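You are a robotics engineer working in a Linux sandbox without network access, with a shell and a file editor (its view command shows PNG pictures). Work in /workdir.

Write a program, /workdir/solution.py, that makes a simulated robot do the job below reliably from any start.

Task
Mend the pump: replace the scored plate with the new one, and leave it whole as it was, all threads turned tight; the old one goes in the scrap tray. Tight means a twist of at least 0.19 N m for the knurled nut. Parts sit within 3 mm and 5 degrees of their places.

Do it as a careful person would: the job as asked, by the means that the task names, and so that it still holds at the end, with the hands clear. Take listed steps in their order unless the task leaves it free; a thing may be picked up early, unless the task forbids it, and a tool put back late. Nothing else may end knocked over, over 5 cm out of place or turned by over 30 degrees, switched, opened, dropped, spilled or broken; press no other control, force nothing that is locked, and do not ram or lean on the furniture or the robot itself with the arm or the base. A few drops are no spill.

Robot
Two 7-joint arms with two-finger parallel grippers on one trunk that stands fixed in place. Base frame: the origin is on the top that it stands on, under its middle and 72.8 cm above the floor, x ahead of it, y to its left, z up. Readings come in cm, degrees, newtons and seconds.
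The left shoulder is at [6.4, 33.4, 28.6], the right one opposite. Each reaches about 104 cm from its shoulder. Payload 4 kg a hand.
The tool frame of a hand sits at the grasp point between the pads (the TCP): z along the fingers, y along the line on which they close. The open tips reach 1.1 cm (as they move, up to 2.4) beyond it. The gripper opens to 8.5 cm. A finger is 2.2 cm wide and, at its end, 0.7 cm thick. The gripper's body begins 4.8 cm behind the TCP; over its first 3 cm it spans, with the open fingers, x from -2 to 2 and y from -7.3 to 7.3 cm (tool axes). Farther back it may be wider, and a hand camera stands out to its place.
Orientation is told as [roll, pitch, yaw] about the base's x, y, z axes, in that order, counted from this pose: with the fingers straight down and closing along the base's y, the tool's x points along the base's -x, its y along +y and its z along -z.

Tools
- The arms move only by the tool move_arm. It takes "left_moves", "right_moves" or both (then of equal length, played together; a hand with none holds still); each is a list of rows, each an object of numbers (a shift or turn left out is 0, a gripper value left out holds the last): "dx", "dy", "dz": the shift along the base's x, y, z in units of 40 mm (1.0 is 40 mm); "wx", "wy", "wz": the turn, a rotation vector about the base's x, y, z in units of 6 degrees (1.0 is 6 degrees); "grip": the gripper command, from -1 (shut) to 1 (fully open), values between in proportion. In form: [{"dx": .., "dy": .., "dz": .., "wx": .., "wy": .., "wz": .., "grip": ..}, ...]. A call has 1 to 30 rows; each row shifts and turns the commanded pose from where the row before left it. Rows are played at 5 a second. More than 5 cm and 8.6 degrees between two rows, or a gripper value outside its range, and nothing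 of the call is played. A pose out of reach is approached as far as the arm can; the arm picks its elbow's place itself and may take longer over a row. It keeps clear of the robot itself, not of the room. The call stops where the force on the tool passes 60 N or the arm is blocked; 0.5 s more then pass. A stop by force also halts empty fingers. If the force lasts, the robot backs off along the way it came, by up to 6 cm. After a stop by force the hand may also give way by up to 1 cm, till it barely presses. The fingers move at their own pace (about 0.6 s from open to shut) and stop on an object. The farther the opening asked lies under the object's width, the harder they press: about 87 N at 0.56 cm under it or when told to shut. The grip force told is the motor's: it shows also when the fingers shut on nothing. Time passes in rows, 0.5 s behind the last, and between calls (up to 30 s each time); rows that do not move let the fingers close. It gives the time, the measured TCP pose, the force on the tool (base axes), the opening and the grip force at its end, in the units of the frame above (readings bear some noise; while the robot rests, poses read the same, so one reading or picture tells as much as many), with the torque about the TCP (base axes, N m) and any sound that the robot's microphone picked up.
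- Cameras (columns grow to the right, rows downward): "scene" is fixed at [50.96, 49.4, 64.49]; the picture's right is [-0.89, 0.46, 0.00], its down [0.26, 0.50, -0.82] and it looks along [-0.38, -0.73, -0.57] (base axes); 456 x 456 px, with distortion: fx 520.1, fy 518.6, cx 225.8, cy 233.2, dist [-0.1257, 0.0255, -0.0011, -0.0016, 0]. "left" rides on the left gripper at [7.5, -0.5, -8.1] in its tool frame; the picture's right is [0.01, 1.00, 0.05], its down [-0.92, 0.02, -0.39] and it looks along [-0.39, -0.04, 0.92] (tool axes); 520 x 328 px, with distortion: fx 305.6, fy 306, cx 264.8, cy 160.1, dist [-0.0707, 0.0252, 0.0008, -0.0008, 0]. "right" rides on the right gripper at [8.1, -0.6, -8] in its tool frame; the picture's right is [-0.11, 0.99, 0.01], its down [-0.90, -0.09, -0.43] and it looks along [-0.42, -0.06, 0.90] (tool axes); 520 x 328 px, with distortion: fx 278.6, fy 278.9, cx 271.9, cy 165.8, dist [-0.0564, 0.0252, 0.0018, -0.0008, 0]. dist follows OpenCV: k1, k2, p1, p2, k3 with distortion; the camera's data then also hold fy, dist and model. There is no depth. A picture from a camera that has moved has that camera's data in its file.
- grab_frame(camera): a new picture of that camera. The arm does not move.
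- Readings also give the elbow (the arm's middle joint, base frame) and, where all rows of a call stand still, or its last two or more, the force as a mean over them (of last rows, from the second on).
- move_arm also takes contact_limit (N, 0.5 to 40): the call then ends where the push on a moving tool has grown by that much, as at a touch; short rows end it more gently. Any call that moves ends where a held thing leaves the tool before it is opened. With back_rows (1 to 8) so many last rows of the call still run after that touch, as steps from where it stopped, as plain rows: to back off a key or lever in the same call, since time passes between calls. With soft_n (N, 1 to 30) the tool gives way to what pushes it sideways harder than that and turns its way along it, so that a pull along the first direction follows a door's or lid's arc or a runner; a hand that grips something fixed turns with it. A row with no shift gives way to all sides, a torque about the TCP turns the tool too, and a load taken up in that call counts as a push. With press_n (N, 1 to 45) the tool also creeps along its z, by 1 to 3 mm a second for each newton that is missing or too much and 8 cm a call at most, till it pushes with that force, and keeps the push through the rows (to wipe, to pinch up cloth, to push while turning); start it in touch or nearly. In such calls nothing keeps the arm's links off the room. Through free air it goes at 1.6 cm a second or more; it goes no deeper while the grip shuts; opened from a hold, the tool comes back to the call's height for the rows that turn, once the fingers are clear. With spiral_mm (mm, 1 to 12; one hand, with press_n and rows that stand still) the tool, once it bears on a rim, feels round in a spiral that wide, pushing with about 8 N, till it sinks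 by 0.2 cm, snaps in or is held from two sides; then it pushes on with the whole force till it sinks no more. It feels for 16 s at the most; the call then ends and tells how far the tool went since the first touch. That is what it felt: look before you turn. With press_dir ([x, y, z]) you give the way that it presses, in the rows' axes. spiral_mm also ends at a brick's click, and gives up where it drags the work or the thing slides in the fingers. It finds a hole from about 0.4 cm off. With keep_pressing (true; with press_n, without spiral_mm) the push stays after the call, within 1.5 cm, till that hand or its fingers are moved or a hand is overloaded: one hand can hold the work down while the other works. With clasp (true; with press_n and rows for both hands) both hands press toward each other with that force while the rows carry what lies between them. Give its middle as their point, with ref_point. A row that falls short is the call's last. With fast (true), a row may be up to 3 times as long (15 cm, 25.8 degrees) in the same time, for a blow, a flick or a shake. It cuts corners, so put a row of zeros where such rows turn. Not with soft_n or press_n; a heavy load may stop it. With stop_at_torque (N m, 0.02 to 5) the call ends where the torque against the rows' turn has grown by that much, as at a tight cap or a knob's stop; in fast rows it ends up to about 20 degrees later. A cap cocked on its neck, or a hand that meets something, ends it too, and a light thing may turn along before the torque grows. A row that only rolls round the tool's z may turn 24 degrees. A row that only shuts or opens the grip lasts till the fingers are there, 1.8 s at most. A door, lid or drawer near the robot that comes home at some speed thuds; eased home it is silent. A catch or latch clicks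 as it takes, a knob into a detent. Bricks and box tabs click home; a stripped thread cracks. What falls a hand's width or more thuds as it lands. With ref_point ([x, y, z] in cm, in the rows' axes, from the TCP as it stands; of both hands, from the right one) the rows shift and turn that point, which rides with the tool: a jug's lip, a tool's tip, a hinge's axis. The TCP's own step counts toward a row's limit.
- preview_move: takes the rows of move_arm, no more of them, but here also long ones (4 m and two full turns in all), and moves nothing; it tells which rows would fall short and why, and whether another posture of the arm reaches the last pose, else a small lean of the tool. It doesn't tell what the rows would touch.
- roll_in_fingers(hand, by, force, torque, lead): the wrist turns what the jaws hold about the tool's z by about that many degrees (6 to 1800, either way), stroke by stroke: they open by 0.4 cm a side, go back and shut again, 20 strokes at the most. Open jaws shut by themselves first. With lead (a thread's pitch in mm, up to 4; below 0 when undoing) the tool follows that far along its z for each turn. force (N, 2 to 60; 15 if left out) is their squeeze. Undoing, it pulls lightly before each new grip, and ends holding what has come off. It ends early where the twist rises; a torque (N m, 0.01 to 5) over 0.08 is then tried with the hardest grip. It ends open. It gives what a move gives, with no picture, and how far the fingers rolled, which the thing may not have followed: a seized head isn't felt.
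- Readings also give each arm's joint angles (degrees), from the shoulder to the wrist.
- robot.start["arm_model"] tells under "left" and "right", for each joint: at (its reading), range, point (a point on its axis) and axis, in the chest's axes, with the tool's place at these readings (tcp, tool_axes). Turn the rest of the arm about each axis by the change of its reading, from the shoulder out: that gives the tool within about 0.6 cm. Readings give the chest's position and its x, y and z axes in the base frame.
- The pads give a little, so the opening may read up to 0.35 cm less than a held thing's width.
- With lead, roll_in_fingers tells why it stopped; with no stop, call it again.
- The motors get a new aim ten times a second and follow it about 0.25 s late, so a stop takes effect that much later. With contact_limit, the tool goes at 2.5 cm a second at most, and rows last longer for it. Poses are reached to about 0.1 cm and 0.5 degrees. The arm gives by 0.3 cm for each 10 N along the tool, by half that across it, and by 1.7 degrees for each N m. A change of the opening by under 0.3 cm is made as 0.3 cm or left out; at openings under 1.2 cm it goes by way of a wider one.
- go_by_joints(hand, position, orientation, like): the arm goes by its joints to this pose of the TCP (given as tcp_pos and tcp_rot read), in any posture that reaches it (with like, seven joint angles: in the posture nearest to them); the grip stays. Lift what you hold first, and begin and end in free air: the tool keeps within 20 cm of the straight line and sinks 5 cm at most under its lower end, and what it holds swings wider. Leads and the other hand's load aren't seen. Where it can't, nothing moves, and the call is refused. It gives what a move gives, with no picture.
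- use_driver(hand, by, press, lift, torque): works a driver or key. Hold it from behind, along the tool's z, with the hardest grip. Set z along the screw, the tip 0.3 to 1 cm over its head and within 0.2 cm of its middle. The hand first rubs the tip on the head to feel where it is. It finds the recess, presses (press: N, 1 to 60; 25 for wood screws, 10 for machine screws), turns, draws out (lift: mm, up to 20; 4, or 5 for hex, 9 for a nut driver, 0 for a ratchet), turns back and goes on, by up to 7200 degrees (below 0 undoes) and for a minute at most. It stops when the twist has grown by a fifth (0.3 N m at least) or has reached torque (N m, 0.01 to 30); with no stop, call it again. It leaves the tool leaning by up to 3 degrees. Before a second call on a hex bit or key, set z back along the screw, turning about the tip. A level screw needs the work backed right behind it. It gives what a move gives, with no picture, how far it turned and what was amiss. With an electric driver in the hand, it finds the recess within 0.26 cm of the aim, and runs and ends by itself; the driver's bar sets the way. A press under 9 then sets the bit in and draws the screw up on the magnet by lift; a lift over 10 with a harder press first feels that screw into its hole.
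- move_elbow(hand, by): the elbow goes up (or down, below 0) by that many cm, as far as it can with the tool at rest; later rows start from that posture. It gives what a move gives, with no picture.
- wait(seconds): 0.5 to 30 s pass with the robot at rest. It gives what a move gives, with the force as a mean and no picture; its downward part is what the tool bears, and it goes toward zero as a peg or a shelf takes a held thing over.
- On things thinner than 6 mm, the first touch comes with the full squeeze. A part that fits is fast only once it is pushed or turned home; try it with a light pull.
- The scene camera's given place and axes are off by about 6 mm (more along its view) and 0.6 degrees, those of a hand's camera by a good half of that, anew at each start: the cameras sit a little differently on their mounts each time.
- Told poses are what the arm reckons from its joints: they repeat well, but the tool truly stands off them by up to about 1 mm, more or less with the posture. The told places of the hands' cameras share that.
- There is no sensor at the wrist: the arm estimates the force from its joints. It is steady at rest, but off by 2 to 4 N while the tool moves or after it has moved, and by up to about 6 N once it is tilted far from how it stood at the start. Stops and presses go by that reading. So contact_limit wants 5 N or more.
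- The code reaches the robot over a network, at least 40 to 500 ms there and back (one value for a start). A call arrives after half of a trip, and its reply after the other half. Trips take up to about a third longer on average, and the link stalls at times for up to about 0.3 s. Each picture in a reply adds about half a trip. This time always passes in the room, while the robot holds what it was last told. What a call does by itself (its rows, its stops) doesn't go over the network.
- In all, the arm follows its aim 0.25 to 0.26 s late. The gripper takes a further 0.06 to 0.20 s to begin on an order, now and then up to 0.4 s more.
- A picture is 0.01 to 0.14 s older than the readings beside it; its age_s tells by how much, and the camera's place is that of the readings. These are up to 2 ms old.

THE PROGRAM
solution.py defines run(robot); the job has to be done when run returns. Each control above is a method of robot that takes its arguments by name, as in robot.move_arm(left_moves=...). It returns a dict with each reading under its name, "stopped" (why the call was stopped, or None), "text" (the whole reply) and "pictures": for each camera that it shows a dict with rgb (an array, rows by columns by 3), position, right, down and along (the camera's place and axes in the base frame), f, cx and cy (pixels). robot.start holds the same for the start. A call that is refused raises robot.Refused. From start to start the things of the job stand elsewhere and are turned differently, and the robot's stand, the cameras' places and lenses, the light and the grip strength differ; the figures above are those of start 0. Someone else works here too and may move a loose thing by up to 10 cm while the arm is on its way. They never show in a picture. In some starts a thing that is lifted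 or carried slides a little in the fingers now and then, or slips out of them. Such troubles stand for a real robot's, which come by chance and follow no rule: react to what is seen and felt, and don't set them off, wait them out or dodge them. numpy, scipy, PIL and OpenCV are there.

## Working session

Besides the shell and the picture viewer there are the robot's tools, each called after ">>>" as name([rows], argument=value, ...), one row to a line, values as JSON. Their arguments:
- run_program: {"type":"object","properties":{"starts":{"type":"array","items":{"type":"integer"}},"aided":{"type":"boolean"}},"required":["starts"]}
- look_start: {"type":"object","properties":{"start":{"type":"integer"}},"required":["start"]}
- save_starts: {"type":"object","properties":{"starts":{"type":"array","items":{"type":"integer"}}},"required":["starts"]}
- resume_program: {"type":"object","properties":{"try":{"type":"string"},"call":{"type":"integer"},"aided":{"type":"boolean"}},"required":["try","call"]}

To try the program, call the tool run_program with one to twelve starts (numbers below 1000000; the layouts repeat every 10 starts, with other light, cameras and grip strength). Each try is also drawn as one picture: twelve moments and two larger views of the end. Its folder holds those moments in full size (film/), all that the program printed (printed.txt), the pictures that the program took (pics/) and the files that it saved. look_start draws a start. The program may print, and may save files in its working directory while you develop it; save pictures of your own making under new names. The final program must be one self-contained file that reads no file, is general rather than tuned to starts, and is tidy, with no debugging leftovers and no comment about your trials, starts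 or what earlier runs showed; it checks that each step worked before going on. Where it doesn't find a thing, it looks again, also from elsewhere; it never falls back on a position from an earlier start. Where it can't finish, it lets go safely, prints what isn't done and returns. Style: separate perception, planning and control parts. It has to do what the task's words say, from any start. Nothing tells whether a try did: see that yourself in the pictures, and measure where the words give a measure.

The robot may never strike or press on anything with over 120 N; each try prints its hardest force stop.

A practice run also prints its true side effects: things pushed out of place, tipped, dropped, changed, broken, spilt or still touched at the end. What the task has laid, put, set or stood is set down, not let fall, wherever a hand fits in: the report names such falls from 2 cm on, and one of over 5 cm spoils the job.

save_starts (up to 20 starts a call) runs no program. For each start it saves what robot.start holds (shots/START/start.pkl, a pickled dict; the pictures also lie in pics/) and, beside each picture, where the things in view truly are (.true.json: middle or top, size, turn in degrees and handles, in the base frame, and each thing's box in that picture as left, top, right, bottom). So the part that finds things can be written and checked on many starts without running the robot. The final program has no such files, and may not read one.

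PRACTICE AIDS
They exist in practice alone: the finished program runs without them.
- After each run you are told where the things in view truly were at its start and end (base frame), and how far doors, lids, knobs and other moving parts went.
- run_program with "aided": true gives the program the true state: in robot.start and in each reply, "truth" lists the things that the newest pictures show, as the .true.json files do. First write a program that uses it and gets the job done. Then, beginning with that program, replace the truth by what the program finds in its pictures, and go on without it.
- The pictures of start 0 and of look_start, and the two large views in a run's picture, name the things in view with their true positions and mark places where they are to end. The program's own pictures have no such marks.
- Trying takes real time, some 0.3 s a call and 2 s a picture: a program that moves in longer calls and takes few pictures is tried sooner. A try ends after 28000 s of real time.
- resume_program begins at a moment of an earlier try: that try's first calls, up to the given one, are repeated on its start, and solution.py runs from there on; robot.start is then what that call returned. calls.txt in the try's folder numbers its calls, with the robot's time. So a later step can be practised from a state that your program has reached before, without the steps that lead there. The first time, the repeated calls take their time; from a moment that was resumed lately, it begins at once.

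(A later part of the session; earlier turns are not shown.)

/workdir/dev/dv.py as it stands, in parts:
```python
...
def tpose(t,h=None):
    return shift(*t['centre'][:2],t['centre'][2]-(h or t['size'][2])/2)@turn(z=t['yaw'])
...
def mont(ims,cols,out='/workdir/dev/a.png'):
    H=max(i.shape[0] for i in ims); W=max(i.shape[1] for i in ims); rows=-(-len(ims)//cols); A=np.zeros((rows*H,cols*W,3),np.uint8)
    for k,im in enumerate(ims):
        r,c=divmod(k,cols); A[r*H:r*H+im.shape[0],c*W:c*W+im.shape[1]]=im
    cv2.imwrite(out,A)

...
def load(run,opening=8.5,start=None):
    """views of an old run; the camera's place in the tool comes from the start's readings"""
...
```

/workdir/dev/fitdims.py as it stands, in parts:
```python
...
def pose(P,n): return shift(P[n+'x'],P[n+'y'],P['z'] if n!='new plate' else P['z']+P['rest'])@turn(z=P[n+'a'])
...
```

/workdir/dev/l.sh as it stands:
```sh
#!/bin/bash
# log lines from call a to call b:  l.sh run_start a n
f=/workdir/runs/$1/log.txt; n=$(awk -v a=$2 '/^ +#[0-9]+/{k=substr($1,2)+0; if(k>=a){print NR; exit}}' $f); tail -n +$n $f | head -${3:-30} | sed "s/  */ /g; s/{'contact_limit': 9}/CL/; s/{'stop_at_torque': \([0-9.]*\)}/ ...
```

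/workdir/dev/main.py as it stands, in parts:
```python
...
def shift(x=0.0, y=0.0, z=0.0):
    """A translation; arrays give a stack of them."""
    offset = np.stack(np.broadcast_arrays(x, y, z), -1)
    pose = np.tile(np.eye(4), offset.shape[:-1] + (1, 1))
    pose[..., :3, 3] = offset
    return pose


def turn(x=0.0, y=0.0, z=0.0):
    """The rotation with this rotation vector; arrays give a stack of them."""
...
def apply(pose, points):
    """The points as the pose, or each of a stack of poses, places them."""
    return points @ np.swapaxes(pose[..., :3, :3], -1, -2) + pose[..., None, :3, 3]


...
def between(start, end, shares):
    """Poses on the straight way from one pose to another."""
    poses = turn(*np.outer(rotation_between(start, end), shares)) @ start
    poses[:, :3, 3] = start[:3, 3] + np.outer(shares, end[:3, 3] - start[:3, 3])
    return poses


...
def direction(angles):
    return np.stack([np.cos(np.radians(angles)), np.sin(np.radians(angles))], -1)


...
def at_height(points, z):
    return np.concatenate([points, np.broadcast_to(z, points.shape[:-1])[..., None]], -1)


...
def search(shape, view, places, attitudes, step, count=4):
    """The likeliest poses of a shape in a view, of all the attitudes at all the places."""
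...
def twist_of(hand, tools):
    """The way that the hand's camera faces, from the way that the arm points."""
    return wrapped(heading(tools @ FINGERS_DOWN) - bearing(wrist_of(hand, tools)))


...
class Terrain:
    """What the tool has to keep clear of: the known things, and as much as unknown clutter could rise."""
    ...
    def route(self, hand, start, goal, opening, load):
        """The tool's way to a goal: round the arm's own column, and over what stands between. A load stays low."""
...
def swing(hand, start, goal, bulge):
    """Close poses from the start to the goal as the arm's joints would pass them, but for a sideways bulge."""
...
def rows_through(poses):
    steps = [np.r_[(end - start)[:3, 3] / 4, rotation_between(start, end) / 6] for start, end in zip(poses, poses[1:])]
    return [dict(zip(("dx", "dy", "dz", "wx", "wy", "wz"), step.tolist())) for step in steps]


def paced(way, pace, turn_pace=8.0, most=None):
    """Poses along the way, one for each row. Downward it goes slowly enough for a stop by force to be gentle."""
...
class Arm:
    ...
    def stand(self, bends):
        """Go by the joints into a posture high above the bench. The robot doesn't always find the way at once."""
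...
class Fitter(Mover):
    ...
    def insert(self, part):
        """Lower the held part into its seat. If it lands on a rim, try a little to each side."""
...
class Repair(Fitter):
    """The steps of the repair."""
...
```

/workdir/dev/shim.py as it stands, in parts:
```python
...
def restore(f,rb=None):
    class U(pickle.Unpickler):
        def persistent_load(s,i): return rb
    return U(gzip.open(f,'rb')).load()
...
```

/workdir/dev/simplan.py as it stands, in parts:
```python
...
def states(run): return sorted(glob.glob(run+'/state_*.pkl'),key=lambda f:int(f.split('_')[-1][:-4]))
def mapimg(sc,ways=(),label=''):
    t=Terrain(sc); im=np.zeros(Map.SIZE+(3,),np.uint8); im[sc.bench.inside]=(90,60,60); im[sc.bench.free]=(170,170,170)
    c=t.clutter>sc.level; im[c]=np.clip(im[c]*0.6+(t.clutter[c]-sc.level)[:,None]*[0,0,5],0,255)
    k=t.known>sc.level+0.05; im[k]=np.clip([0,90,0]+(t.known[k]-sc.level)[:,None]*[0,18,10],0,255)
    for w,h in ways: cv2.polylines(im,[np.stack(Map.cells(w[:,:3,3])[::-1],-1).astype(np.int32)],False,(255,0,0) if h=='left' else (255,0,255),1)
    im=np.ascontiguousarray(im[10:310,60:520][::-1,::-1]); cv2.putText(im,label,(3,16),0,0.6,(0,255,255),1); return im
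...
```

View /workdir/dev/a.png

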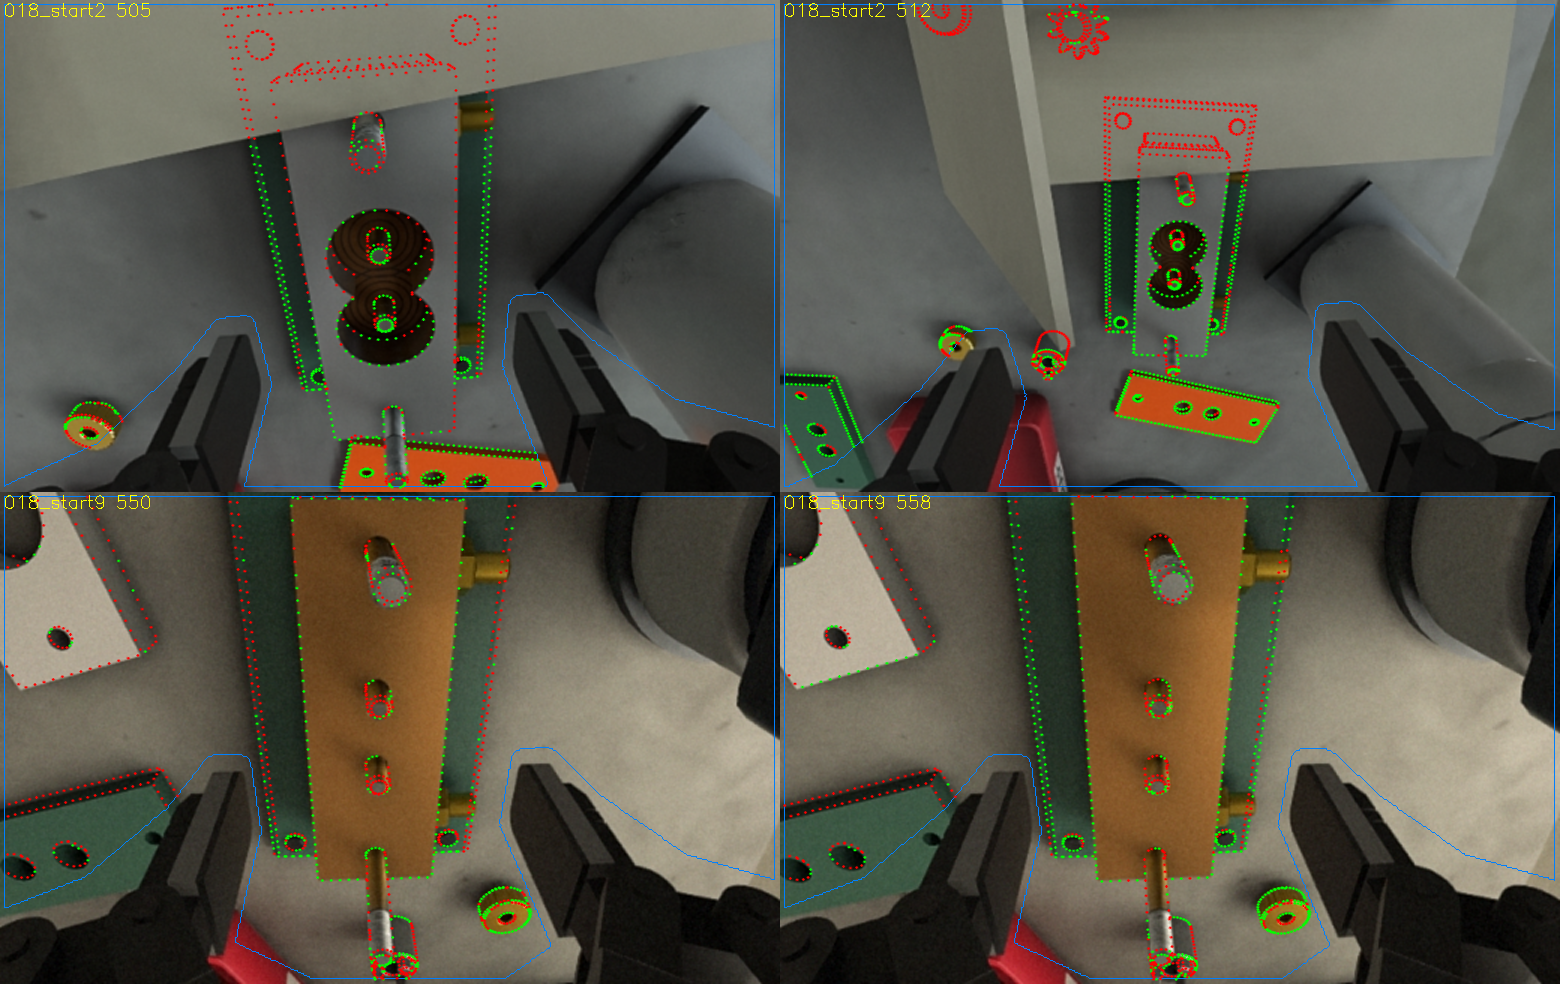

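View /workdir/runs/018_start2/film.png

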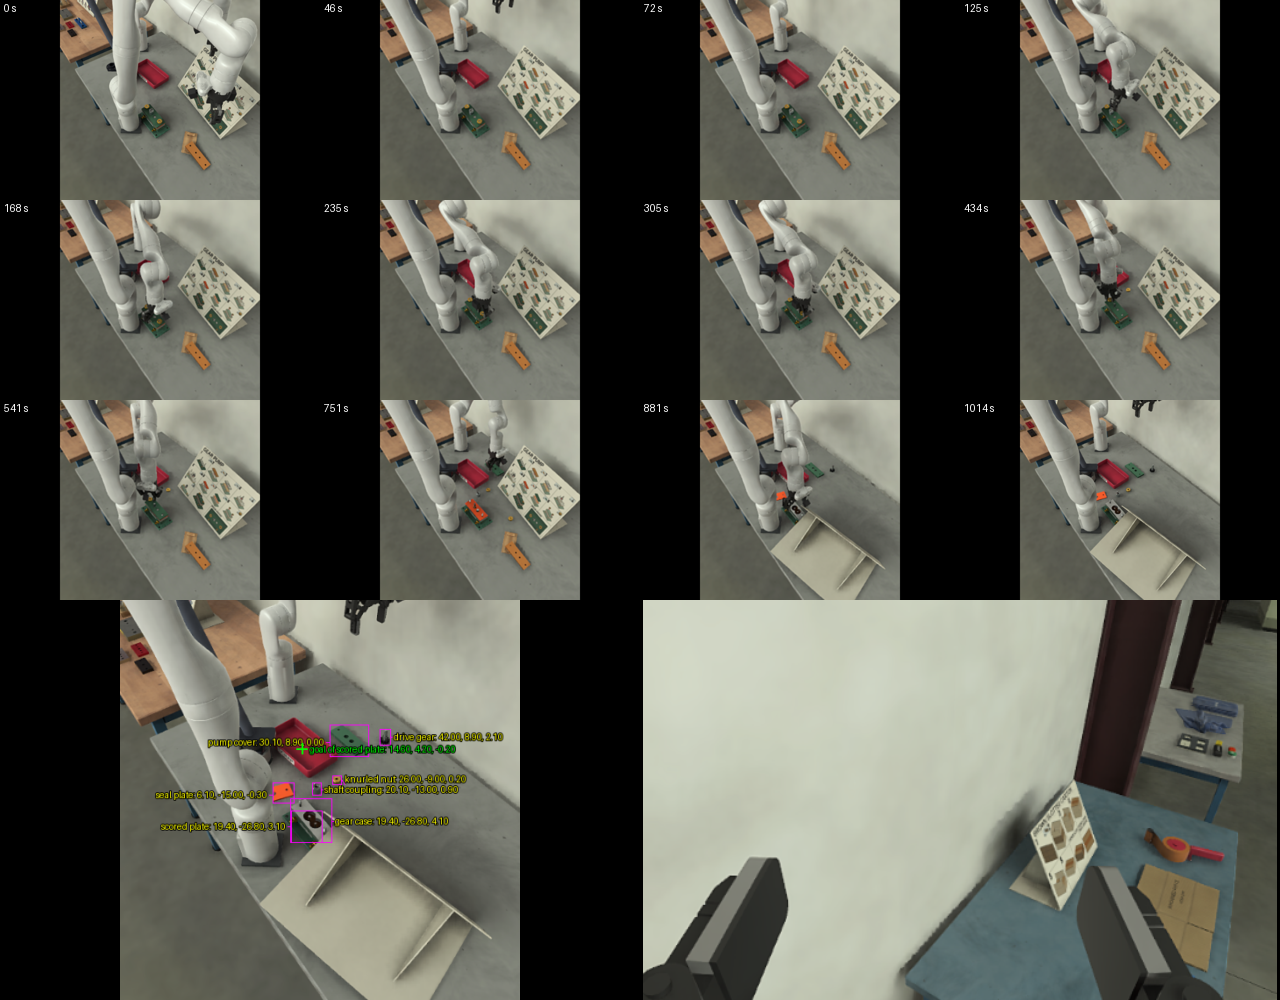

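```bash
cd /workdir && grep -n "HEARD\|STOP " runs/018_start2/log.txt | sed 's/  */ /g' | awk '$3>740' | cut -c1-220 | head -5; dev/l.sh 018_start2 445 22 | grep "#"; grep -h -o '{"name": "pump leaflet"[^}]*}' runs/018_start{2,13,6,9,4,7}/pics/0[0-3]*.true.json | cut -c1-150 | sort | awk '!s[$5]++'
```

```text
 #447 836.8 l 28 [41.94 8.93 5.06] [-0.2 -0.2 -142.4] F [-2 -0 -1] Mz -0.01 w 1.44 31.5 q [50 39 24 109 -24 38 -49] 
 #449 839.0 l 7 CL [41.87 8.82 3.52] [-0.1 0.1 -142.4] F [-2 -0 -1] Mz 0.1 w 1.44 31.8 q [49 41 22 109 -26 35 -48] 
 #450 840.4 l 2 [41.87 8.82 3.41] [-0.1 0.1 -142.4] F [-1 0 -2] Mz 0.09 w 3.88 0.0 q [49 41 22 109 -26 35 -48] 
 #451 841.8 l 4 [41.92 8.86 6.98] [0 0.1 -142.4] F [-1 1 -0] Mz 0.02 w 3.88 0.0 q [51 37 25 108 -23 40 -50] 
STEP #452 t=842 real=1694 take_off gear case
 #453 843.4 l 3 [41.91 8.87 8.56] [0 0.1 -142.4] F [-1 -0 -2] Mz 0.0 w 3.88 0.1 q [52 35 26 108 -22 42 -51] 
 #454 844.8 l move_elbow {'by': 15} [41.93 8.88 8.54] [-0.1 0.1 -142.4] F [-2 -0 -1] Mz 0.05 w 3.88 0.1 q [46 34 18 107 -15 41 -57] ['left hand out of reach, approached a
 #456 848.7 l 16 [19.4 -26.83 9.05] [-0.1 0 127.5] F [-2 0 0] Mz -0.1 w 3.88 0.2 q [75 53 -5 64 5 63 -28] 
 #457 850.1 l 2 [19.41 -26.81 9.03] [-0.1 -0.1 127.5] F [-2 0 0] Mz -0.1 w 7.28 0.0 q [75 53 -5 64 5 63 -28] 
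 #460 853.2 l 6 [23.71 -30 19.93] [-0.1 0.2 135.2] F [-2 -0 -1] Mz 0.18 w 7.28 0.0 q [73 54 -3 40 3 86 -31] 
 #461 854.4 l 2 [23.71 -30 19.93] [-0.1 0.2 135.2] F [-2 -0 -1] Mz 0.19 w 8.53 0.0 q [73 54 -3 40 3 86 -31] 
{"name": "pump leaflet", "centre": [44.0, -9.0, 11.8], "size": [40.0, 18.3, 25.2], "yaw": -107.0, "tilt": 0, "foot_top_z": [-0.9, 24.4]}
{"name": "pump leaflet", "centre": [46.0, 16.5, 13.9], "size": [45.0, 20.6, 28.4], "yaw": -148.0, "tilt": 0, "foot_top_z": [-0.3, 28.1]}
```

```bash
cd /workdir && python - <<'EOF'
import sys; sys.path.insert(0,'/workdir/dev')
from simplan import *
ims=[]
for s in (2,13,6,9,4,7):
    run=f'runs/018_start{s}'; ts=[t for f in glob.glob(run+'/pics/*.true.json')+glob.glob(f'shots/{s}/pics/*.true.json') for t in json.load(open(f)) or [] if t['name']=='pump leaflet']
    rep=shim.restore(states(run)[10 if s==2 else 3]); sc=rep.scene
    w=[]
    if ts: t=ts[-1]; print(s,t['centre'],t['size'],t['yaw']); w=[(shift(*apply(tpose(t),at_height(np.vstack([SQUARE,SQUARE[:1]])*np.array(t['size'][:2])/2,0.)).T),'r')]
    if s==2:
        a=shift(41.9,8.9,8.5)@turn(z=37.6)@FINGERS_DOWN; b=shift(19.4,-26.8,9)@turn(z=-52.5)@FINGERS_DOWN; r=Terrain(sc).route('left',a,b,3.9,NO_LOAD); w.append((r,'left')); print(r[::6,:3,3].round().T)
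    ims.append(mapimg(sc,w,str(s)))
mont(ims,3)
EOF
```

```text
Traceback (most recent call last):
  File "<stdin>", line 5, in <module>
TypeError: string indices must be integers, not 'str'
```

View /workdir/dev/a.png

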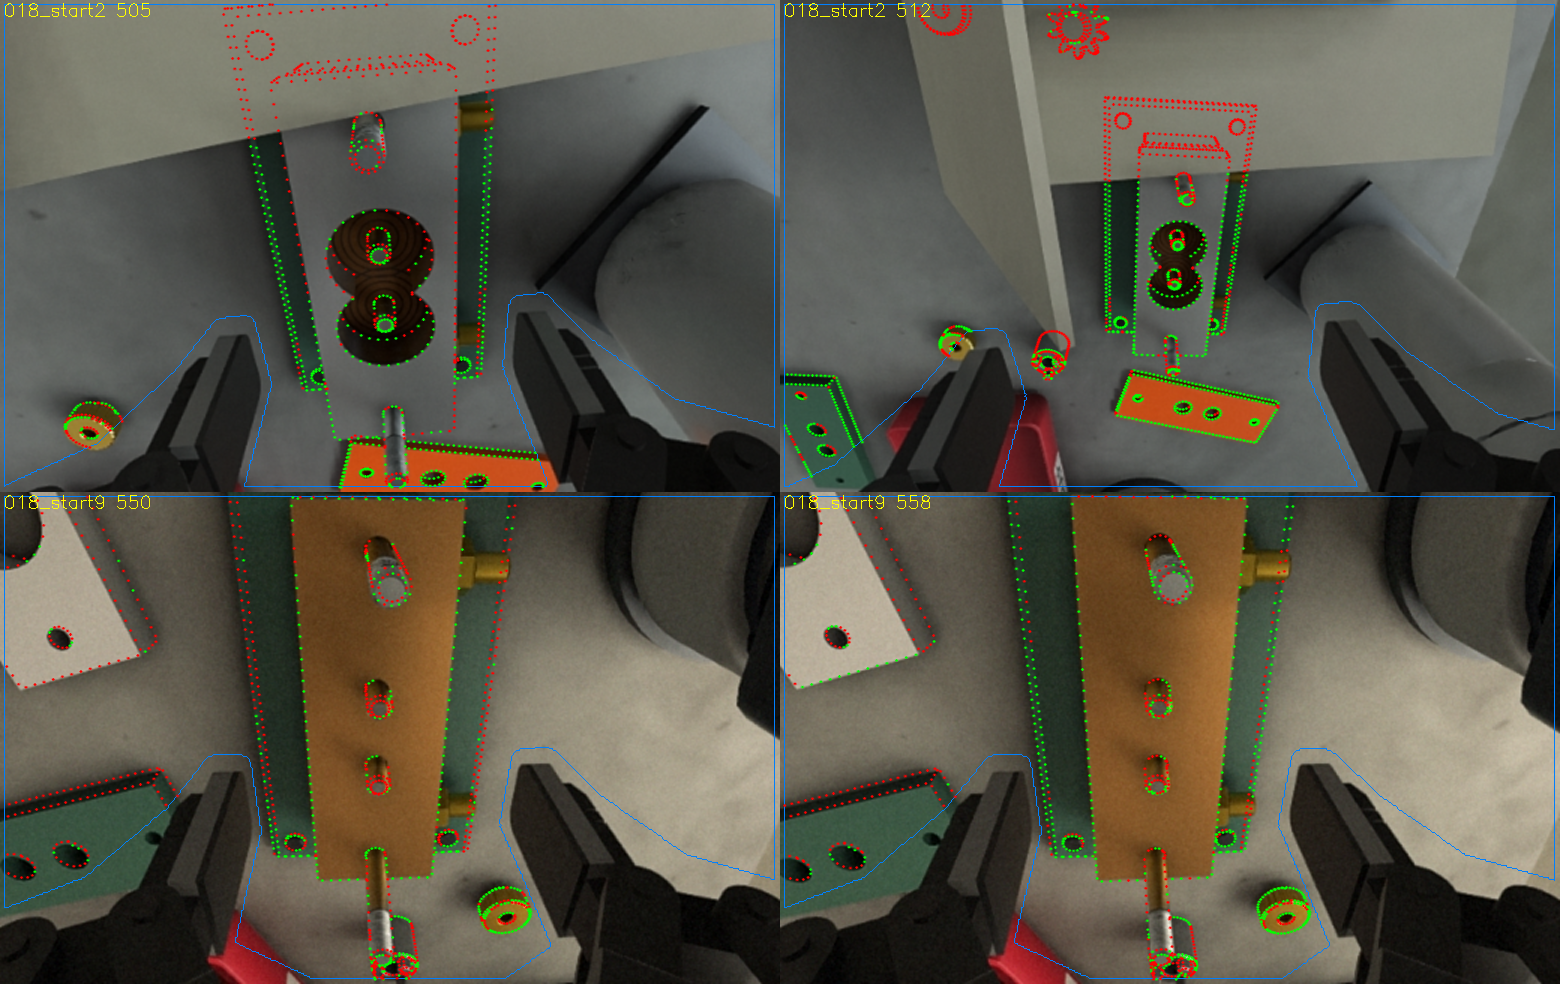

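```bash
cd /workdir && cat > dev/leaf.py <<'EOF'
import sys; sys.path.insert(0,'/workdir/dev')
from simplan import *
ims=[]
for s in (2,13,6,9,4,7):
    run=f'runs/018_start{s}'; ts=[t for f in sorted(glob.glob(run+'/pics/*.true.json')) for t in json.load(open(f)) or [] if t['name']=='pump leaflet']
    rep=shim.restore(states(run)[10 if s==2 else 3]); sc=rep.scene
    w=[]
    if ts: t=ts[0]; print(s,t['centre'],t['size'],t['yaw'],ts[-1]['centre'],ts[-1]['yaw']); w=[(shift(*apply(tpose(t),at_height(np.vstack([SQUARE,SQUARE[:1]])*np.array(t['size'][:2])/2,0.)).T),'r')]
    if s==2:
        a=shift(41.9,8.9,8.5)@turn(z=37.6)@FINGERS_DOWN; b=shift(19.4,-26.8,9)@turn(z=-52.5)@FINGERS_DOWN; r=Terrain(sc).route('left',a,b,3.9,NO_LOAD); w.append((r,'left')); print(r[::6,:3,3].round().T)
    ims.append(mapimg(sc,w,str(s)))
mont(ims,3)
EOF
python dev/leaf.py
```

```text
2 [50.2, -18.2, 12.4] [41.1, 18.9, 26.0] -60.0 [33.1, -52.3, 4.2] -37.0
[[ 42.  40.  39.  37.  35.  33.  31.  30.  28.  27.  26.  24.  23.  22.  21.  19.]
 [  9.   8.   7.   5.   4.   2.   0.  -2.  -5.  -7. -10. -13. -17. -20. -23. -27.]
 [  8.   9.   9.   9.   9.   9.   9.   9.   9.   9.   9.   9.   9.   9.   9.   9.]]
13 [46.0, 16.5, 13.9] [45.0, 20.6, 28.4] -148.0 [46.0, 16.5, 13.9] -148.0
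6 [47.5, -25.4, 13.9] [44.2, 20.3, 27.9] -85.0 [47.9, -25.9, 13.9] -86.0
9 [44.0, -9.0, 11.8] [40.0, 18.3, 25.2] -107.0 [44.0, -9.0, 11.8] -107.0
4 [-14.5, -30.7, 13.8] [45.2, 20.7, 28.6] 89.0 [-14.5, -30.7, 13.8] 89.0
7 [-18.8, -15.6, 12.8] [41.1, 18.8, 25.9] 92.0 [-18.8, -15.6, 12.8] 92.0
```

View /workdir/dev/a.png

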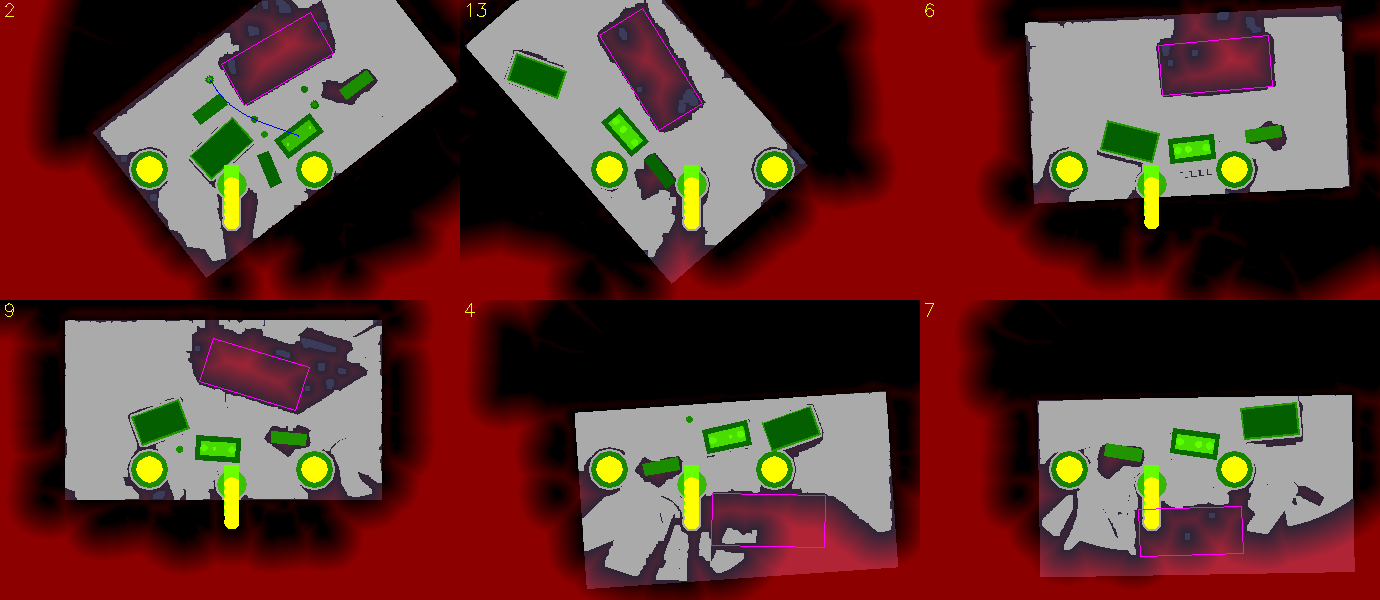

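```bash
cd /workdir && cat > dev/moved.py <<'EOF'
"""which bystanders moved, from the truth of an aided run"""
import sys,glob,json,numpy as np
for run in sorted(glob.glob(f'/workdir/runs/{sys.argv[1]}_start*')):
    last={}; out=[]
    for f in sorted(glob.glob(run+'/pics/*.true.json'),key=lambda f:int(f.split('/')[-1].split('_')[0])):
        n=int(f.split('/')[-1].split('_')[0])
        for t in json.load(open(f)):
            if t['name'] in('pump leaflet','plate rest','scrap tray') and 'centre' in t:
                p=last.get(t['name'])
                if p and np.linalg.norm(np.subtract(p[1],t['centre']))>0.25: out.append(f"{t['name'].split()[1]} {p[0]}-{n} {np.subtract(t['centre'],p[1]).round(1)}")
                last[t['name']]=(n,t['centre'])
    if out: print(run.split('_')[-1],*out)
EOF
python dev/moved.py 018
```

```text
start2 leaflet 491-495 [0.5 0.4 0. ] rest 491-505 [-0.1 -0.4  0. ] leaflet 499-505 [-15.5 -30.6  -8.2] leaflet 515-519 [-2.1 -3.6  0. ]
start5 tray 439-443 [ 0.1 -0.3  0. ]
start6 leaflet 506-511 [ 0.3 -0.4  0. ] rest 619-624 [1.  0.1 0. ] rest 640-644 [8.4 1.8 0. ]
```

```bash
cd /workdir && for s in 1 5 6 8; do grep -h -B4 "MISHAP.*slipped" runs/018_start$s/log.txt | grep "^ *#\|MISH" | sed 's/  */ /g; s/ q \[[^]]*\]//' | cut -c1-230; done; dev/l.sh 018_start1 345 40 150 | grep -v "^ #35[2-9]"
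```

```text
 #307 677.1 l 13 [29.93 -3. 3.75] [ 0. 0. 102.7] F [-1. -2. 0.] Mz -0.08 w 5.04 1.3 STOP stopped in row 13 (left hand): the held thing left the tool; 
MISHAP #307 a part slipped out of the fingers
 #347 735.3 l move_elbow {'by': 15} [21.51 -8.95 14.21] [ 0.3 0. 75.8] F [-1. -1. -1.] Mz -0.05 w 1.48 49.7 ['left hand out of reach, approached as far as the arm can']
 #349 739.4 l 20 [ 30.34 -27.89 7.65] [-0.1 0.1 49.8] F [-0. 0. 0.] Mz -0.1 w 1.0 0.1 STOP stopped in row 16 (left hand): the held thing left the tool; 
MISHAP #349 a part slipped out of the fingers
 #432 803.3 l 16 [13.91 -7.41 12.29] [ 0.4 0.4 101. ] F [ 2. -1. 2.] Mz 0.03 w 4.55 0.1 STOP stopped in row 4 (left hand): the held thing left the tool; 
MISHAP #432 a part slipped out of the fingers
 #421 876.3 l 28 [19.24 -8.4 10.28] [ -0.2 0. 125.1] F [-0. -0. 1.] Mz 0.17 w 4.67 0.1 STOP stopped in row 7 (left hand): the held thing left the tool; 
MISHAP #421 a part slipped out of the fingers
 #571 1126.7 r move_elbow {'by': 15} [ 19.86 -47.67 4.61] [-25.6 -22.8 110.7] F [ 0. -1. -6.] Mz -0.22 w 4.65 35.5 ['right hand out of reach, approached as far as the arm can']
 #573 1128.6 r 20 [ 19.86 -47.65 13.64] [-25.6 -22.7 110.6] F [-1. -1. -2.] Mz -0.34 w 4.15 0.2 STOP stopped in row 5 (right hand): the held thing left the tool; 
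MISHAP #573 a part slipped out of the fingers
 #343 683.2 l 15 [ 10.01 -14.91 2.94] [ 0. 0. 100.2] F [1. 1. 1.] Mz 0.2 w 5.0 0.1 STOP stopped in row 15 (left hand): the held thing left the tool; 
MISHAP #343 a part slipped out of the fingers
 #345 733.5 l 15 CL [21.54 -8.98 14.22] [0.3 0 75.8] F [0 -1 -2] Mz -0.13 w 1.48 50.0 q [52 32 -25 100 16 52 20] 
 390 spot_held idler gear True 0.56/0.60/0.60x2 held (21.50,-8.93,10.12 h120.3 t0.4) ERR [0.01 -0.04 -0.04] yaw 0.3 tt 0 0.0s
 plan move idler gear bench Move(20,left,bench,(32.00,-31.00,-0.76 h90.3 t0.0)) 0.0s
 put idler gear Move(20,left,bench,(32.00,-31.00,-0.76 h90.3 t0.0))
 #347 735.3 l move_elbow {'by': 15} [21.51 -8.95 14.21] [0.3 0 75.8] F [-1 -1 -1] Mz -0.05 w 1.48 49.7 q [60 30 -14 100 8 51 27] ['left hand out of re
 #349 739.4 l 20 [30.34 -27.89 7.65] [-0.1 0.1 49.8] F [-0 0 0] Mz -0.1 w 1.0 0.1 q [62 61 -18 51 16 70 54] STOP stopped in row 16 (left hand): the he
MISHAP #349 a part slipped out of the fingers
 #350 742.1 l wait {'seconds': 2.0} [30.37 -27.88 7.63] [-0.3 0.1 49.9] F [-1 0 -0] Mz -0.1 w 1.0 0.0 q [62 61 -18 52 16 69 54] HEARD thud, thud, thud
 #351 743.5 l 2 [30.37 -27.88 7.63] [-0.3 0.1 49.9] F [-1 0 -1] Mz -0.11 w 2.2 0.2 q [62 61 -18 52 16 69 54] 
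 find idler gear
 look_at [30.34 -27.85 0.78] 22
 400 spot idler gear False 0.01/0.30/0.12x37 lost (30.34,-27.85,-0.76 h94.3 t0.1) 2.9s
 look_at [30.34 -27.85 0.78] 30
 look_at [20.25 -19.15 2.7 ] 22
 #360 758.6 l 8 [18.17 -19.73 14.09] [0.2 0 30 ] F [-2 -0 -0] Mz 0.0 w 8.52 0.0 q [64 42 -24 80 18 62 60] 
 406 spot idler gear True 0.14/0.36/0.20x37 loose (17.93,-18.84,1.72 h36.5 t79.6) 2.8s
 plan move idler gear bench Move(inf,None,None,None) 0.1s
MISHAP #361 no hand can move the idler gear
 find idler gear
 look_at [19.42 -18.56 2 ] 22
 #363 763.3 l 2 [17.32 -19.05 13.35] [0.2 0 30 ] F [-1 -1 -2] Mz 0.0 w 8.52 0.1 q [64 42 -24 82 18 60 58] 
 409 spot idler gear True 0.34/0.36/0.28x43 loose (18.02,-18.72,1.22 h34.1 t77.8) 3.1s
 plan move idler gear bench Move(inf,None,None,None) 0.1s
MISHAP #364 no hand can move the idler gear
 find idler gear
 look_at [19.5 -18.46 1.54] 22
 #366 768.4 l 2 [17.39 -19.01 12.97] [-0.3 -0.1 30 ] F [-1 -1 -2] Mz 0.03 w 8.52 0.0 q [64 42 -24 83 18 59 58] 
 412 spot idler gear True 0.31/0.35/0.11x40 loose (19.04,-16.88,2.81 h-37.5 t90.7) 3.0s
 plan move idler gear bench Move(139,right,bench,(20.00,19.00,-0.76 h-157.5 t0.0)) 0.1s
 pick idler gear Move(139,right,bench,(20.00,19.00,-0.76 h-157.5 t0.0))
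 #369 776.4 l 17 [34.19 7.63 42.01] [-0.1 0 138.1] F [-2 -1 -1] Mz -0.13 w 8.52 0.0 q [42 9 0 76 0 95 0] 
 #370 779.0 l go_by_joints [36.96 5.1 95.91] [-6.2 88 131.9] F [-2 -4 -2] Mz 0.22 w 8.52 0.0 q [43 -8 1 40 0 60 0] 
 #371 781.9 r go_by_joints [40.58 -48.7 43.97] [-0.2 0.2 155.6] F [0 0 -0] Mz -0.03 w 8.52 0.2 q [-24 9 1 72 0 99 0] 
 calibrate
 #372 783.7 r 2 [40.61 -48.71 43.97] [-0.2 0.2 155.6] F [0 0 -0] Mz -0.04 w 3.04 0.2 q [-24 9 1 72 0 99 0] 
 #374 790.8 r 30 [22.33 15.92 8.43] [0.4 -0.2 -114.8] F [1 1 -0] Mz -0.04 w 3.04 0.1 q [52 47 -35 88 31 55 -31] 
 #375 792.5 r 5 [19.99 20.93 4.06] [0.4 -0.1 -104.6] F [0 -0 0] Mz -0.01 w 3.04 0.0 q [58 55 -34 80 35 55 -25] 
```

```bash
cd /workdir && grep "spot first nut" runs/018_start13/log.txt | sed 's/.*True \([0-9.]*\)\/\([0-9.]*\).*rise \([-0-9.]*\).*/\3/' | awk 'NR%4==1' | cut -c1-20 | tr '\n' ' '; echo; grep -c comes_off runs/018_start13/log.txt; grep -m3 -A9 comes_off runs/018_start13/log.txt | tail -10 | sed 's/  */ /g' | cut -c1-180;  dev/l.sh 018_start13 1090 14 230
```

```text
0.09 0.11 0.23 0.36 0.45 0.56 0.55 0.57 0.54 0.58 0.60 0.56 0.57 0.59 0.68 0.61 0.61 0.58 0.56 0.59 0.56 0.63 0.56 0.56 0.56 0.56 0.61 0.56 0.54 0.57 0.54 0.65 0.60 0.59 0.66 0.65 0.66 0.60 0.66 0.65 0.66 0.61 0.65 0.66 0.65 0.64 0.66 0.66 0.67 0.66 0.59 0.62 0.65 0.65 0.66 0.66 0.64 0.66 0.64 0.60 0.58 0.66 
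0
 #1090 2274.3 r 2 [16.56 22.96 10.49] [-0.1 0.2 109.3] F [-0 -2 -1] Mz -0.11 w 3.53 0.2 q [104 53 49 77 -40 68 -122] 
 #1091 2275.6 r 2 [16.56 22.96 10.49] [-0.1 0.2 109.3] F [-0 -2 -1] Mz -0.1 w 2.61 18.2 q [104 53 49 77 -40 68 -122] 
 #1092 2280.7 r 22 ST1.0 [16.53 23.02 10.52] [0.2 0.1 -76.4] F [1 -1 -0] Mz -0.18 w 2.61 18.4 q [83 46 7 76 -5 58 28] 
 1160 spot_pump True 0.52/0.53/0.53x2 (20.86,26.65,-0.25 h-139.3 t0.0) ERR [-0.04 -0.05 0.03] yaw -0.3 tt 0 0.1s
 1160 spot first nut True 0.51/0.51/0.51x3 seated (16.57,22.96,7.62 h-139.3 t0.0) rise 0.62 ERR [-0.03 -0.04 0.06] yaw -3.3 tt 1 0.0s
MISHAP #1093 the first nut doesn't come off
 #1094 2282.5 r 2 [16.53 23.03 10.52] [0.2 0.1 -76.5] F [0 -2 -0] Mz -0.2 w 3.8 0.2 q [83 46 7 76 -5 58 28] 
 #1095 2283.5 r 3 [16.53 23.02 10.73] [0.2 0.1 -76.5] F [-0 -2 -1] Mz -0.24 w 3.8 0.1 q [83 46 7 76 -5 59 28] ['right hand out of reach, approached as far as the arm can']
 #1096 2284.4 r 3 [16.52 22.98 11 ] [0.3 0.1 -76.5] F [0 -1 -1] Mz -0.2 w 3.8 0.0 q [83 45 7 76 -5 59 28] ['right hand out of reach, approached as far as the arm can']
 #1097 2285.3 r 3 [16.52 22.97 10.97] [0.2 0.1 -76.5] F [0 -1 -1] Mz -0.2 w 3.8 0.1 q [83 45 7 76 -5 59 28] ['right hand out of reach, approached as far as the arm can']
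MISHAP #1097 the arm fell short
 #1098 2286.2 r 3 [16.51 22.97 10.98] [0.2 0.1 -76.5] F [0 -1 -1] Mz -0.2 w 3.8 0.1 q [83 45 7 76 -5 59 28] ['right hand out of reach, approached as far as the arm can']
 #1099 2287.2 r 3 [16.52 22.97 10.98] [0.2 0.1 -76.5] F [0 -1 -1] Mz -0.2 w 3.8 0.0 q [83 45 7 76 -5 59 28] ['right hand out of reach, approached as far as the arm can']
 #1100 2288.2 r 3 [16.52 22.97 10.98] [0.2 0.1 -76.5] F [0 -1 -1] Mz -0.2 w 3.8 0.1 q [83 45 7 76 -5 59 28] ['right hand out of reach, approached as far as the arm can']
```

```bash
cd /workdir && cat > solution.py <<'EOF'
import sys; sys.path.insert(0,'/workdir/dev'); import shim, re, numpy as np
def run(robot):
    sys.stdout=open('log.txt','w',buffering=1)
    M=shim.load(); rep=M.Repair(robot)
    for arm in rep.arms.values():
        arm.go(M.shift(z=max(38-arm.pose[2,3],0))@arm.pose,3,1); arm.stand(M.READY); arm.stand(M.FOLDED)
    print('az',[(a.hand,round(a.azimuth)) for a in rep.arms.values()])
    for hand,other in (('left','right'),('right','left')):
        arm=rep.arms[hand]; arm.stand(M.READY); sg=1 if hand=='left' else -1
        for name,c,dirs in (('other',M.COLUMNS[other],(45*sg,80*sg)),('pole',np.zeros(2),(0,60*sg)),('own',M.COLUMNS[hand],(-70*sg,))):
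            for d in dirs:
                for rel in (0,45,-45,90,180):
                    face=d+180+rel; out=[]
                    for z in (3,10,16,24):
                        a=M.shift(*(c+26*M.direction(d)),z)@M.turn(z=face)@M.FINGERS_DOWN; b=M.shift(*(-20*M.direction(d)))@a
                        if abs(M.twist_of(hand,b))>168 or abs(M.twist_of(hand,a))>168: continue
                        way=M.swing(hand,arm.pose,a,np.zeros(2)); way[0]=arm.pose
                        rows=M.rows_through(M.paced(way,3,most=10)); n=len(rows); rows+=M.rows_through(M.between(a,b,np.linspace(0,1,21)))
                        t=robot.preview_move(**{hand+'_moves':rows})['text']
                        m=re.search(r'\(row (\d+): ([^;]*); short by ([0-9.]+)',t)
                        out.append(f"{26-(int(m[1])-n)+float(m[3]):.1f}{m[2].split()[-1][:3]}" if m else ('-' if 'short' not in t else t[:150]))
                    if out: print(hand,name,d,rel,*out)
        arm.stand(M.FOLDED)
EOF
```

```text
(no output)
```

>>> run_program(starts=[13], aided=true)

```text
start 13: the program ran to its end; ended at 78 s after 190 calls; force stops 0; side effects: none; picture: runs/019_start13/film.png
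truly, at the start (base frame, cm): new plate middle [5.3, 12.8, 0.0], turned -142.0 degrees; gear case middle [22.5, 35.7, 4.5], turned -139.0 degrees; seal plate middle [22.5, 35.7, 5.5], turned -139.0 degrees; pump cover middle [22.5, 35.7, 6.4], turned -139.0 degrees; shaft coupling middle [23.6, 36.6, 8.5], turned -139.0 degrees; knurled nut middle [26.8, 39.4, 7.7], turned -139.0 degrees; knurled nut middle [18.2, 32.0, 7.8], turned 84.0 degrees; scored plate middle [22.5, 35.7, 3.4], turned -139.0 degrees; scrap tray top [43.4, 62.0, 0.1], turned -110.0 degrees; scrap tray middle [43.4, 62.0, 1.4], turned -110.0 degrees; pump leaflet middle [46.0, 16.5, 13.9], turned -148.0 degrees; pump base middle [22.5, 35.7, 4.0], turned -139.0 degrees
truly, at the end (base frame, cm): new plate middle [5.3, 12.8, 0.0], turned -142.0 degrees; gear case middle [22.5, 35.7, 4.5], turned -139.0 degrees; seal plate middle [22.5, 35.7, 5.5], turned -139.0 degrees; pump cover middle [22.5, 35.7, 6.4], turned -139.0 degrees; shaft coupling middle [23.6, 36.6, 8.5], turned -139.0 degrees; knurled nut middle [26.8, 39.4, 7.7], turned -139.0 degrees; knurled nut middle [18.2, 32.0, 7.8], turned 84.0 degrees; scored plate middle [22.5, 35.7, 3.4], turned -139.0 degrees; scrap tray top [43.4, 62.0, 0.1], turned -110.0 degrees
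```

```bash
cd /workdir && cat runs/019_start13/log.txt | cut -c1-200; dev/l.sh 018_start4 497 40
```

```text
az [('left', 27), ('right', 51)]
left other 45 0 15.4bod 15.1bod 15.0arm 13.2arm
left other 45 45 13.4bod 12.6arm 12.8arm 11.4arm
left other 45 -45 13.1bod 13.2arm 13.1arm 11.3arm
left other 45 90 13.0bod 13.1bod 13.1bod 12.8arm
left other 45 180 10.9bod 10.9bod 10.6arm 9.8arm
left other 80 0 15.0bod 15.1arm 15.6arm 14.1arm
left other 80 45 13.0bod 13.0arm 13.1arm 11.3arm
left other 80 -45 13.0bod 13.7arm 14.0arm 10.3arm
left other 80 90 12.6bod 12.6bod 12.7bod 13.5arm
left pole 0 0 10.8bod 9.0bod 7.5bod -
left pole 0 45 8.9bod - - -
left pole 0 -45 9.0bod 6.4bod - -
left pole 0 90 11.0bod 8.4bod 6.9bod -
left pole 0 180 6.9bod - - -
left pole 60 0 29.6sho 29.0sho 27.6sho -
left pole 60 45 29.6sho 29.0sho 27.6sho -
left pole 60 -45 29.6sho 29.0sho 27.7sho 6.6bod
left pole 60 90 29.6sho 29.0sho 27.5sho -
left pole 60 180 29.6sho 29.0sho 27.6sho -
left own -70 45 22.9sho 20.0sho 14.6sho 10.3bod
left own -70 -45 23.7sho 20.0sho 14.9sho 11.5bod
left own -70 90 22.9sho 19.9sho 14.8sho 13.9bod
left own -70 180 23.4sho 19.9sho 14.8sho 11.0bod
right other -45 0 15.4bod 15.5bod 16.0arm 14.9arm
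right other -45 45 13.1bod 14.2arm 14.6arm 10.6arm
right other -45 -45 13.5bod 14.0arm 14.4arm 11.5arm
right other -45 90 13.1bod 13.1bod 13.2bod 14.3arm
right other -45 180 11.5arm 11.4bod 12.1arm 11.6arm
right other -80 0 15.0bod 15.4arm 16.0arm 14.7arm
right other -80 45 13.1bod 13.9arm 14.2arm 11.3arm
right other -80 -45 13.0bod 14.0arm 14.6arm 10.5arm
right other -80 90 12.7bod 12.7bod 13.1bod 14.1arm
right pole 0 0 10.8bod 9.0bod 7.5bod -
right pole 0 45 8.9bod - - -
right pole 0 -45 9.0bod 6.5bod - -
right pole 0 180 7.0bod - - -
right pole -60 0 30.0sho 29.0sho 27.8sho -
right pole -60 45 30.0sho 29.0sho 27.8sho 6.8bod
right pole -60 -45 29.8sho 29.0sho 27.8sho -
right pole -60 90 29.8sho 29.0sho 27.8sho -
right pole -60 180 29.8sho 29.0sho 27.7sho -
right own 70 45 23.5sho 20.5sho 14.9sho 10.7bod
right own 70 -45 23.5sho 20.1sho 14.9sho 10.2bod
right own 70 90 23.5sho 20.5sho 14.9sho 12.9bod
right own 70 180 23.7sho 20.5sho 15.4sho 10.0bod
 #497 1016.4 r 2 [7.15 12.4 2.97] [-6.6 -3.7 -77.8] F [0 0 -0] Mz 0.07 w 7.13 0.1 q [95 45 16 99 -24 46 37] 
 #498 1018.7 r 2 [7.15 12.41 2.97] [-6.6 -3.7 -77.8] F [0 1 0] Mz 0.07 w 4.68 53.0 q [95 45 16 99 -24 46 37] 
 #499 1020.5 r 5 CL [7.18 12.4 4.52] [-6.6 -3.7 -77.8] F [-0 -1 -5] Mz -0.09 w 4.68 52.7 q [96 43 17 99 -22 48 36] 
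 551 spot_held new plate True 0.82/0.82/0.82x2 held (6.91,12.30,2.19 h101.4 t9.3) ERR [-0.05 -0.03 0.09] yaw 0.4 tt 9 0.0s
 plan move new plate seat Move(4,right,seat,(18.78,-13.98,3.03 h102.1 t0.0)) 0.0s
 put new plate Move(4,right,seat,(18.78,-13.98,3.03 h102.1 t0.0))
 #502 1027.0 r 24 [18.71 -13.7 12.12] [0.2 -10 -77.9] F [-1 0 -5] Mz -0.04 w 4.68 53.1 q [91 15 32 135 -2 39 44] 
 insert new plate
 554 spot_held new plate True 0.81/0.81/0.81x2 held (18.74,-13.98,9.79 h102.1 t0.2) ERR [-0.06 0.02 0 ] yaw 0.1 tt 0 0.0s
 554 shows_pump True 0.33/0.33/0.33x1 (18.78,-13.98,-0.41 h102.1 t0.0) ERR [-0.02 -0.08 0.04] yaw 0.1 tt 0 0.0s
 #504 1029.1 r 4 CL [18.67 -13.69 10.93] [0.2 -10 -77.9] F [0 -0 -4] Mz -0.06 w 4.68 53.0 q [90 18 31 136 -3 37 45] 
 #505 1030.3 r 2 [18.77 -13.71 10.86] [-0.1 -10.4 -77.8] F [-0 -0 -4] Mz -0.02 w 4.68 53.6 q [89 18 31 135 -4 37 46] 
 #506 1031.5 r 2 [18.8 -13.61 10.97] [0.2 -9.9 -77.9] F [-0 -0 -4] Mz -0.02 w 4.68 53.1 q [90 18 31 135 -3 37 46] 
 #507 1032.7 r 2 [18.75 -13.78 10.9 ] [-0.1 -10.3 -77.8] F [0 0 -5] Mz -0.05 w 4.68 53.0 q [89 18 31 135 -3 37 46] 
 #508 1035.1 r 20 CL [18.74 -13.71 8.9 ] [-0.1 -10.3 -77.8] F [-1 2 -4] Mz -0.02 w 4.68 53.3 q [87 21 28 137 -6 32 48] STOP stopped in row 8 (right hand): force 
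 #509 1036.4 r 14 CL [18.74 -13.71 8.9 ] [-0.1 -10.4 -77.8] F [-1 2 -4] Mz -0.04 w 4.68 53.0 q [87 21 28 136 -6 32 48] STOP stopped in row 2 (right hand): force 
 #510 1038.6 r 7 [18.77 -13.69 11.42] [0.4 -10.5 -77.9] F [-0 -0 -6] Mz 0.04 w 4.68 53.7 q [90 17 30 135 -2 38 44] 
 562 spot_held new plate True 0.81/0.81/0.81x2 held (18.83,-14.00,9.10 h102.0 t0.4) ERR [-0.08 -0 0.01] yaw -0.0 tt 0 0.0s
 562 shows_pump True 0.41/0.41/0.41x1 (18.78,-13.98,-0.41 h102.1 t0.0) ERR [-0.02 0.02 0.04] yaw 0.1 tt 0 0.0s
 #512 1040.5 r 3 CL [18.71 -13.73 10.89] [-0.1 -10.2 -77.3] F [-0 -0 -5] Mz 0.04 w 4.68 53.5 q [88 18 29 135 -3 37 45] 
 #513 1041.7 r 2 [18.71 -13.71 10.9 ] [-0.1 -10.2 -77.3] F [-0 -0 -5] Mz 0.04 w 4.68 53.0 q [88 18 30 135 -3 37 45] 
 #514 1044.2 r 20 CL [18.7 -13.69 8.93] [0.2 -9.8 -77.5] F [0 -2 -4] Mz 0.09 w 4.68 53.1 q [86 21 28 137 -5 32 47] STOP stopped in row 8 (right hand): force 
 #515 1045.5 r 14 CL [18.71 -13.71 8.84] [0.1 -10.2 -77.6] F [-1 -1 -5] Mz 0.01 w 4.68 53.1 q [86 21 27 137 -5 32 47] STOP stopped in row 3 (right hand): force 
 #516 1047.7 r 7 [18.71 -13.67 11.42] [0.1 -10.2 -77.5] F [1 -0 -6] Mz -0.04 w 4.68 53.7 q [89 17 29 135 -2 38 44] 
 568 spot_held new plate True 0.72/0.81/0.81x2 held (18.79,-13.97,9.09 h102.4 t1.0) ERR [-0.01 -0.07 -0 ] yaw 0.4 tt 1 0.0s
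 568 shows_pump True 0.46/0.46/0.46x1 (18.78,-13.98,-0.41 h102.1 t0.0) ERR [-0.02 0.02 0.04] yaw 0.1 tt 0 0.0s
 #518 1049.6 r 3 CL [18.69 -13.58 10.99] [0.2 -9.2 -78.4] F [0 -2 -5] Mz 0.13 w 4.68 53.5 q [88 17 29 136 -3 36 44] 
 #519 1050.8 r 2 [18.69 -13.58 10.89] [0.2 -9.3 -78.4] F [0 -1 -5] Mz 0.14 w 4.68 53.6 q [87 17 28 136 -3 36 45] 
 #520 1053.4 r 20 CL [18.7 -13.63 8.89] [-0.3 -9.1 -77.8] F [-1 -1 -2] Mz 0.13 w 4.68 52.7 q [84 21 26 137 -6 31 48] STOP stopped in row 9 (right hand): force 
 #521 1054.7 r 14 CL [18.71 -13.64 8.9 ] [-0.3 -9.1 -77.8] F [-1 -0 -4] Mz 0.12 w 4.68 52.9 q [84 21 26 137 -6 31 48] STOP stopped in row 2 (right hand): force 
 #522 1056.9 r 7 [18.7 -13.64 11.41] [-0.3 -9 -77.8] F [-0 0 -7] Mz 0.07 w 4.68 53.7 q [86 16 28 135 -2 37 45] 
 574 spot_held new plate True 0.79/0.80/0.80x2 held (18.73,-13.90,9.08 h102.1 t0.3) ERR [-0.07 0 -0.01] yaw 0.1 tt 0 0.0s
 574 shows_pump True 0.29/0.29/0.29x1 (18.78,-13.98,-0.41 h102.1 t0.0) ERR [-0.02 -0.08 0.04] yaw 0.1 tt 0 0.0s
 #524 1058.5 r 2 [18.73 -13.76 11.39] [0.1 -9.3 -77.9] F [0 -0 -6] Mz 0.07 w 4.68 53.4 q [87 16 28 136 -2 37 44] 
 #525 1059.7 r 2 CL [18.82 -13.91 10.96] [0 -8.8 -77.8] F [0 -1 -6] Mz 0.09 w 4.68 53.2 q [86 16 27 136 -2 36 45] 
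 #526 1061.0 r 2 [18.7 -13.86 10.93] [0 -8.9 -77.8] F [0 -0 -5] Mz 0.11 w 4.68 52.8 q [86 16 27 136 -2 36 45] 
 #527 1062.2 r 2 [18.77 -13.77 10.84] [0 -8.9 -77.8] F [0 -1 -5] Mz 0.09 w 4.68 52.9 q [86 17 27 136 -2 35 45] 
 #528 1063.4 r 2 [18.74 -13.85 10.96] [-0.2 -9.3 -77.8] F [0 0 -5] Mz 0.08 w 4.68 52.5 q [86 17 27 136 -2 36 45] 
 #529 1064.8 r 20 CL [18.73 -13.87 10.61] [-0.2 -9.4 -77.8] F [-0 -0 -5] Mz 0.15 w 4.68 52.6 q [86 17 27 136 -3 35 45] STOP stopped in row 3 (right hand): force 
 #530 1066.2 r 19 CL [18.75 -13.87 10.61] [-0.2 -9.4 -77.8] F [-1 -0 -5] Mz 0.12 w 4.68 53.1 q [85 17 27 136 -2 35 45] STOP stopped in row 3 (right hand): force 
```

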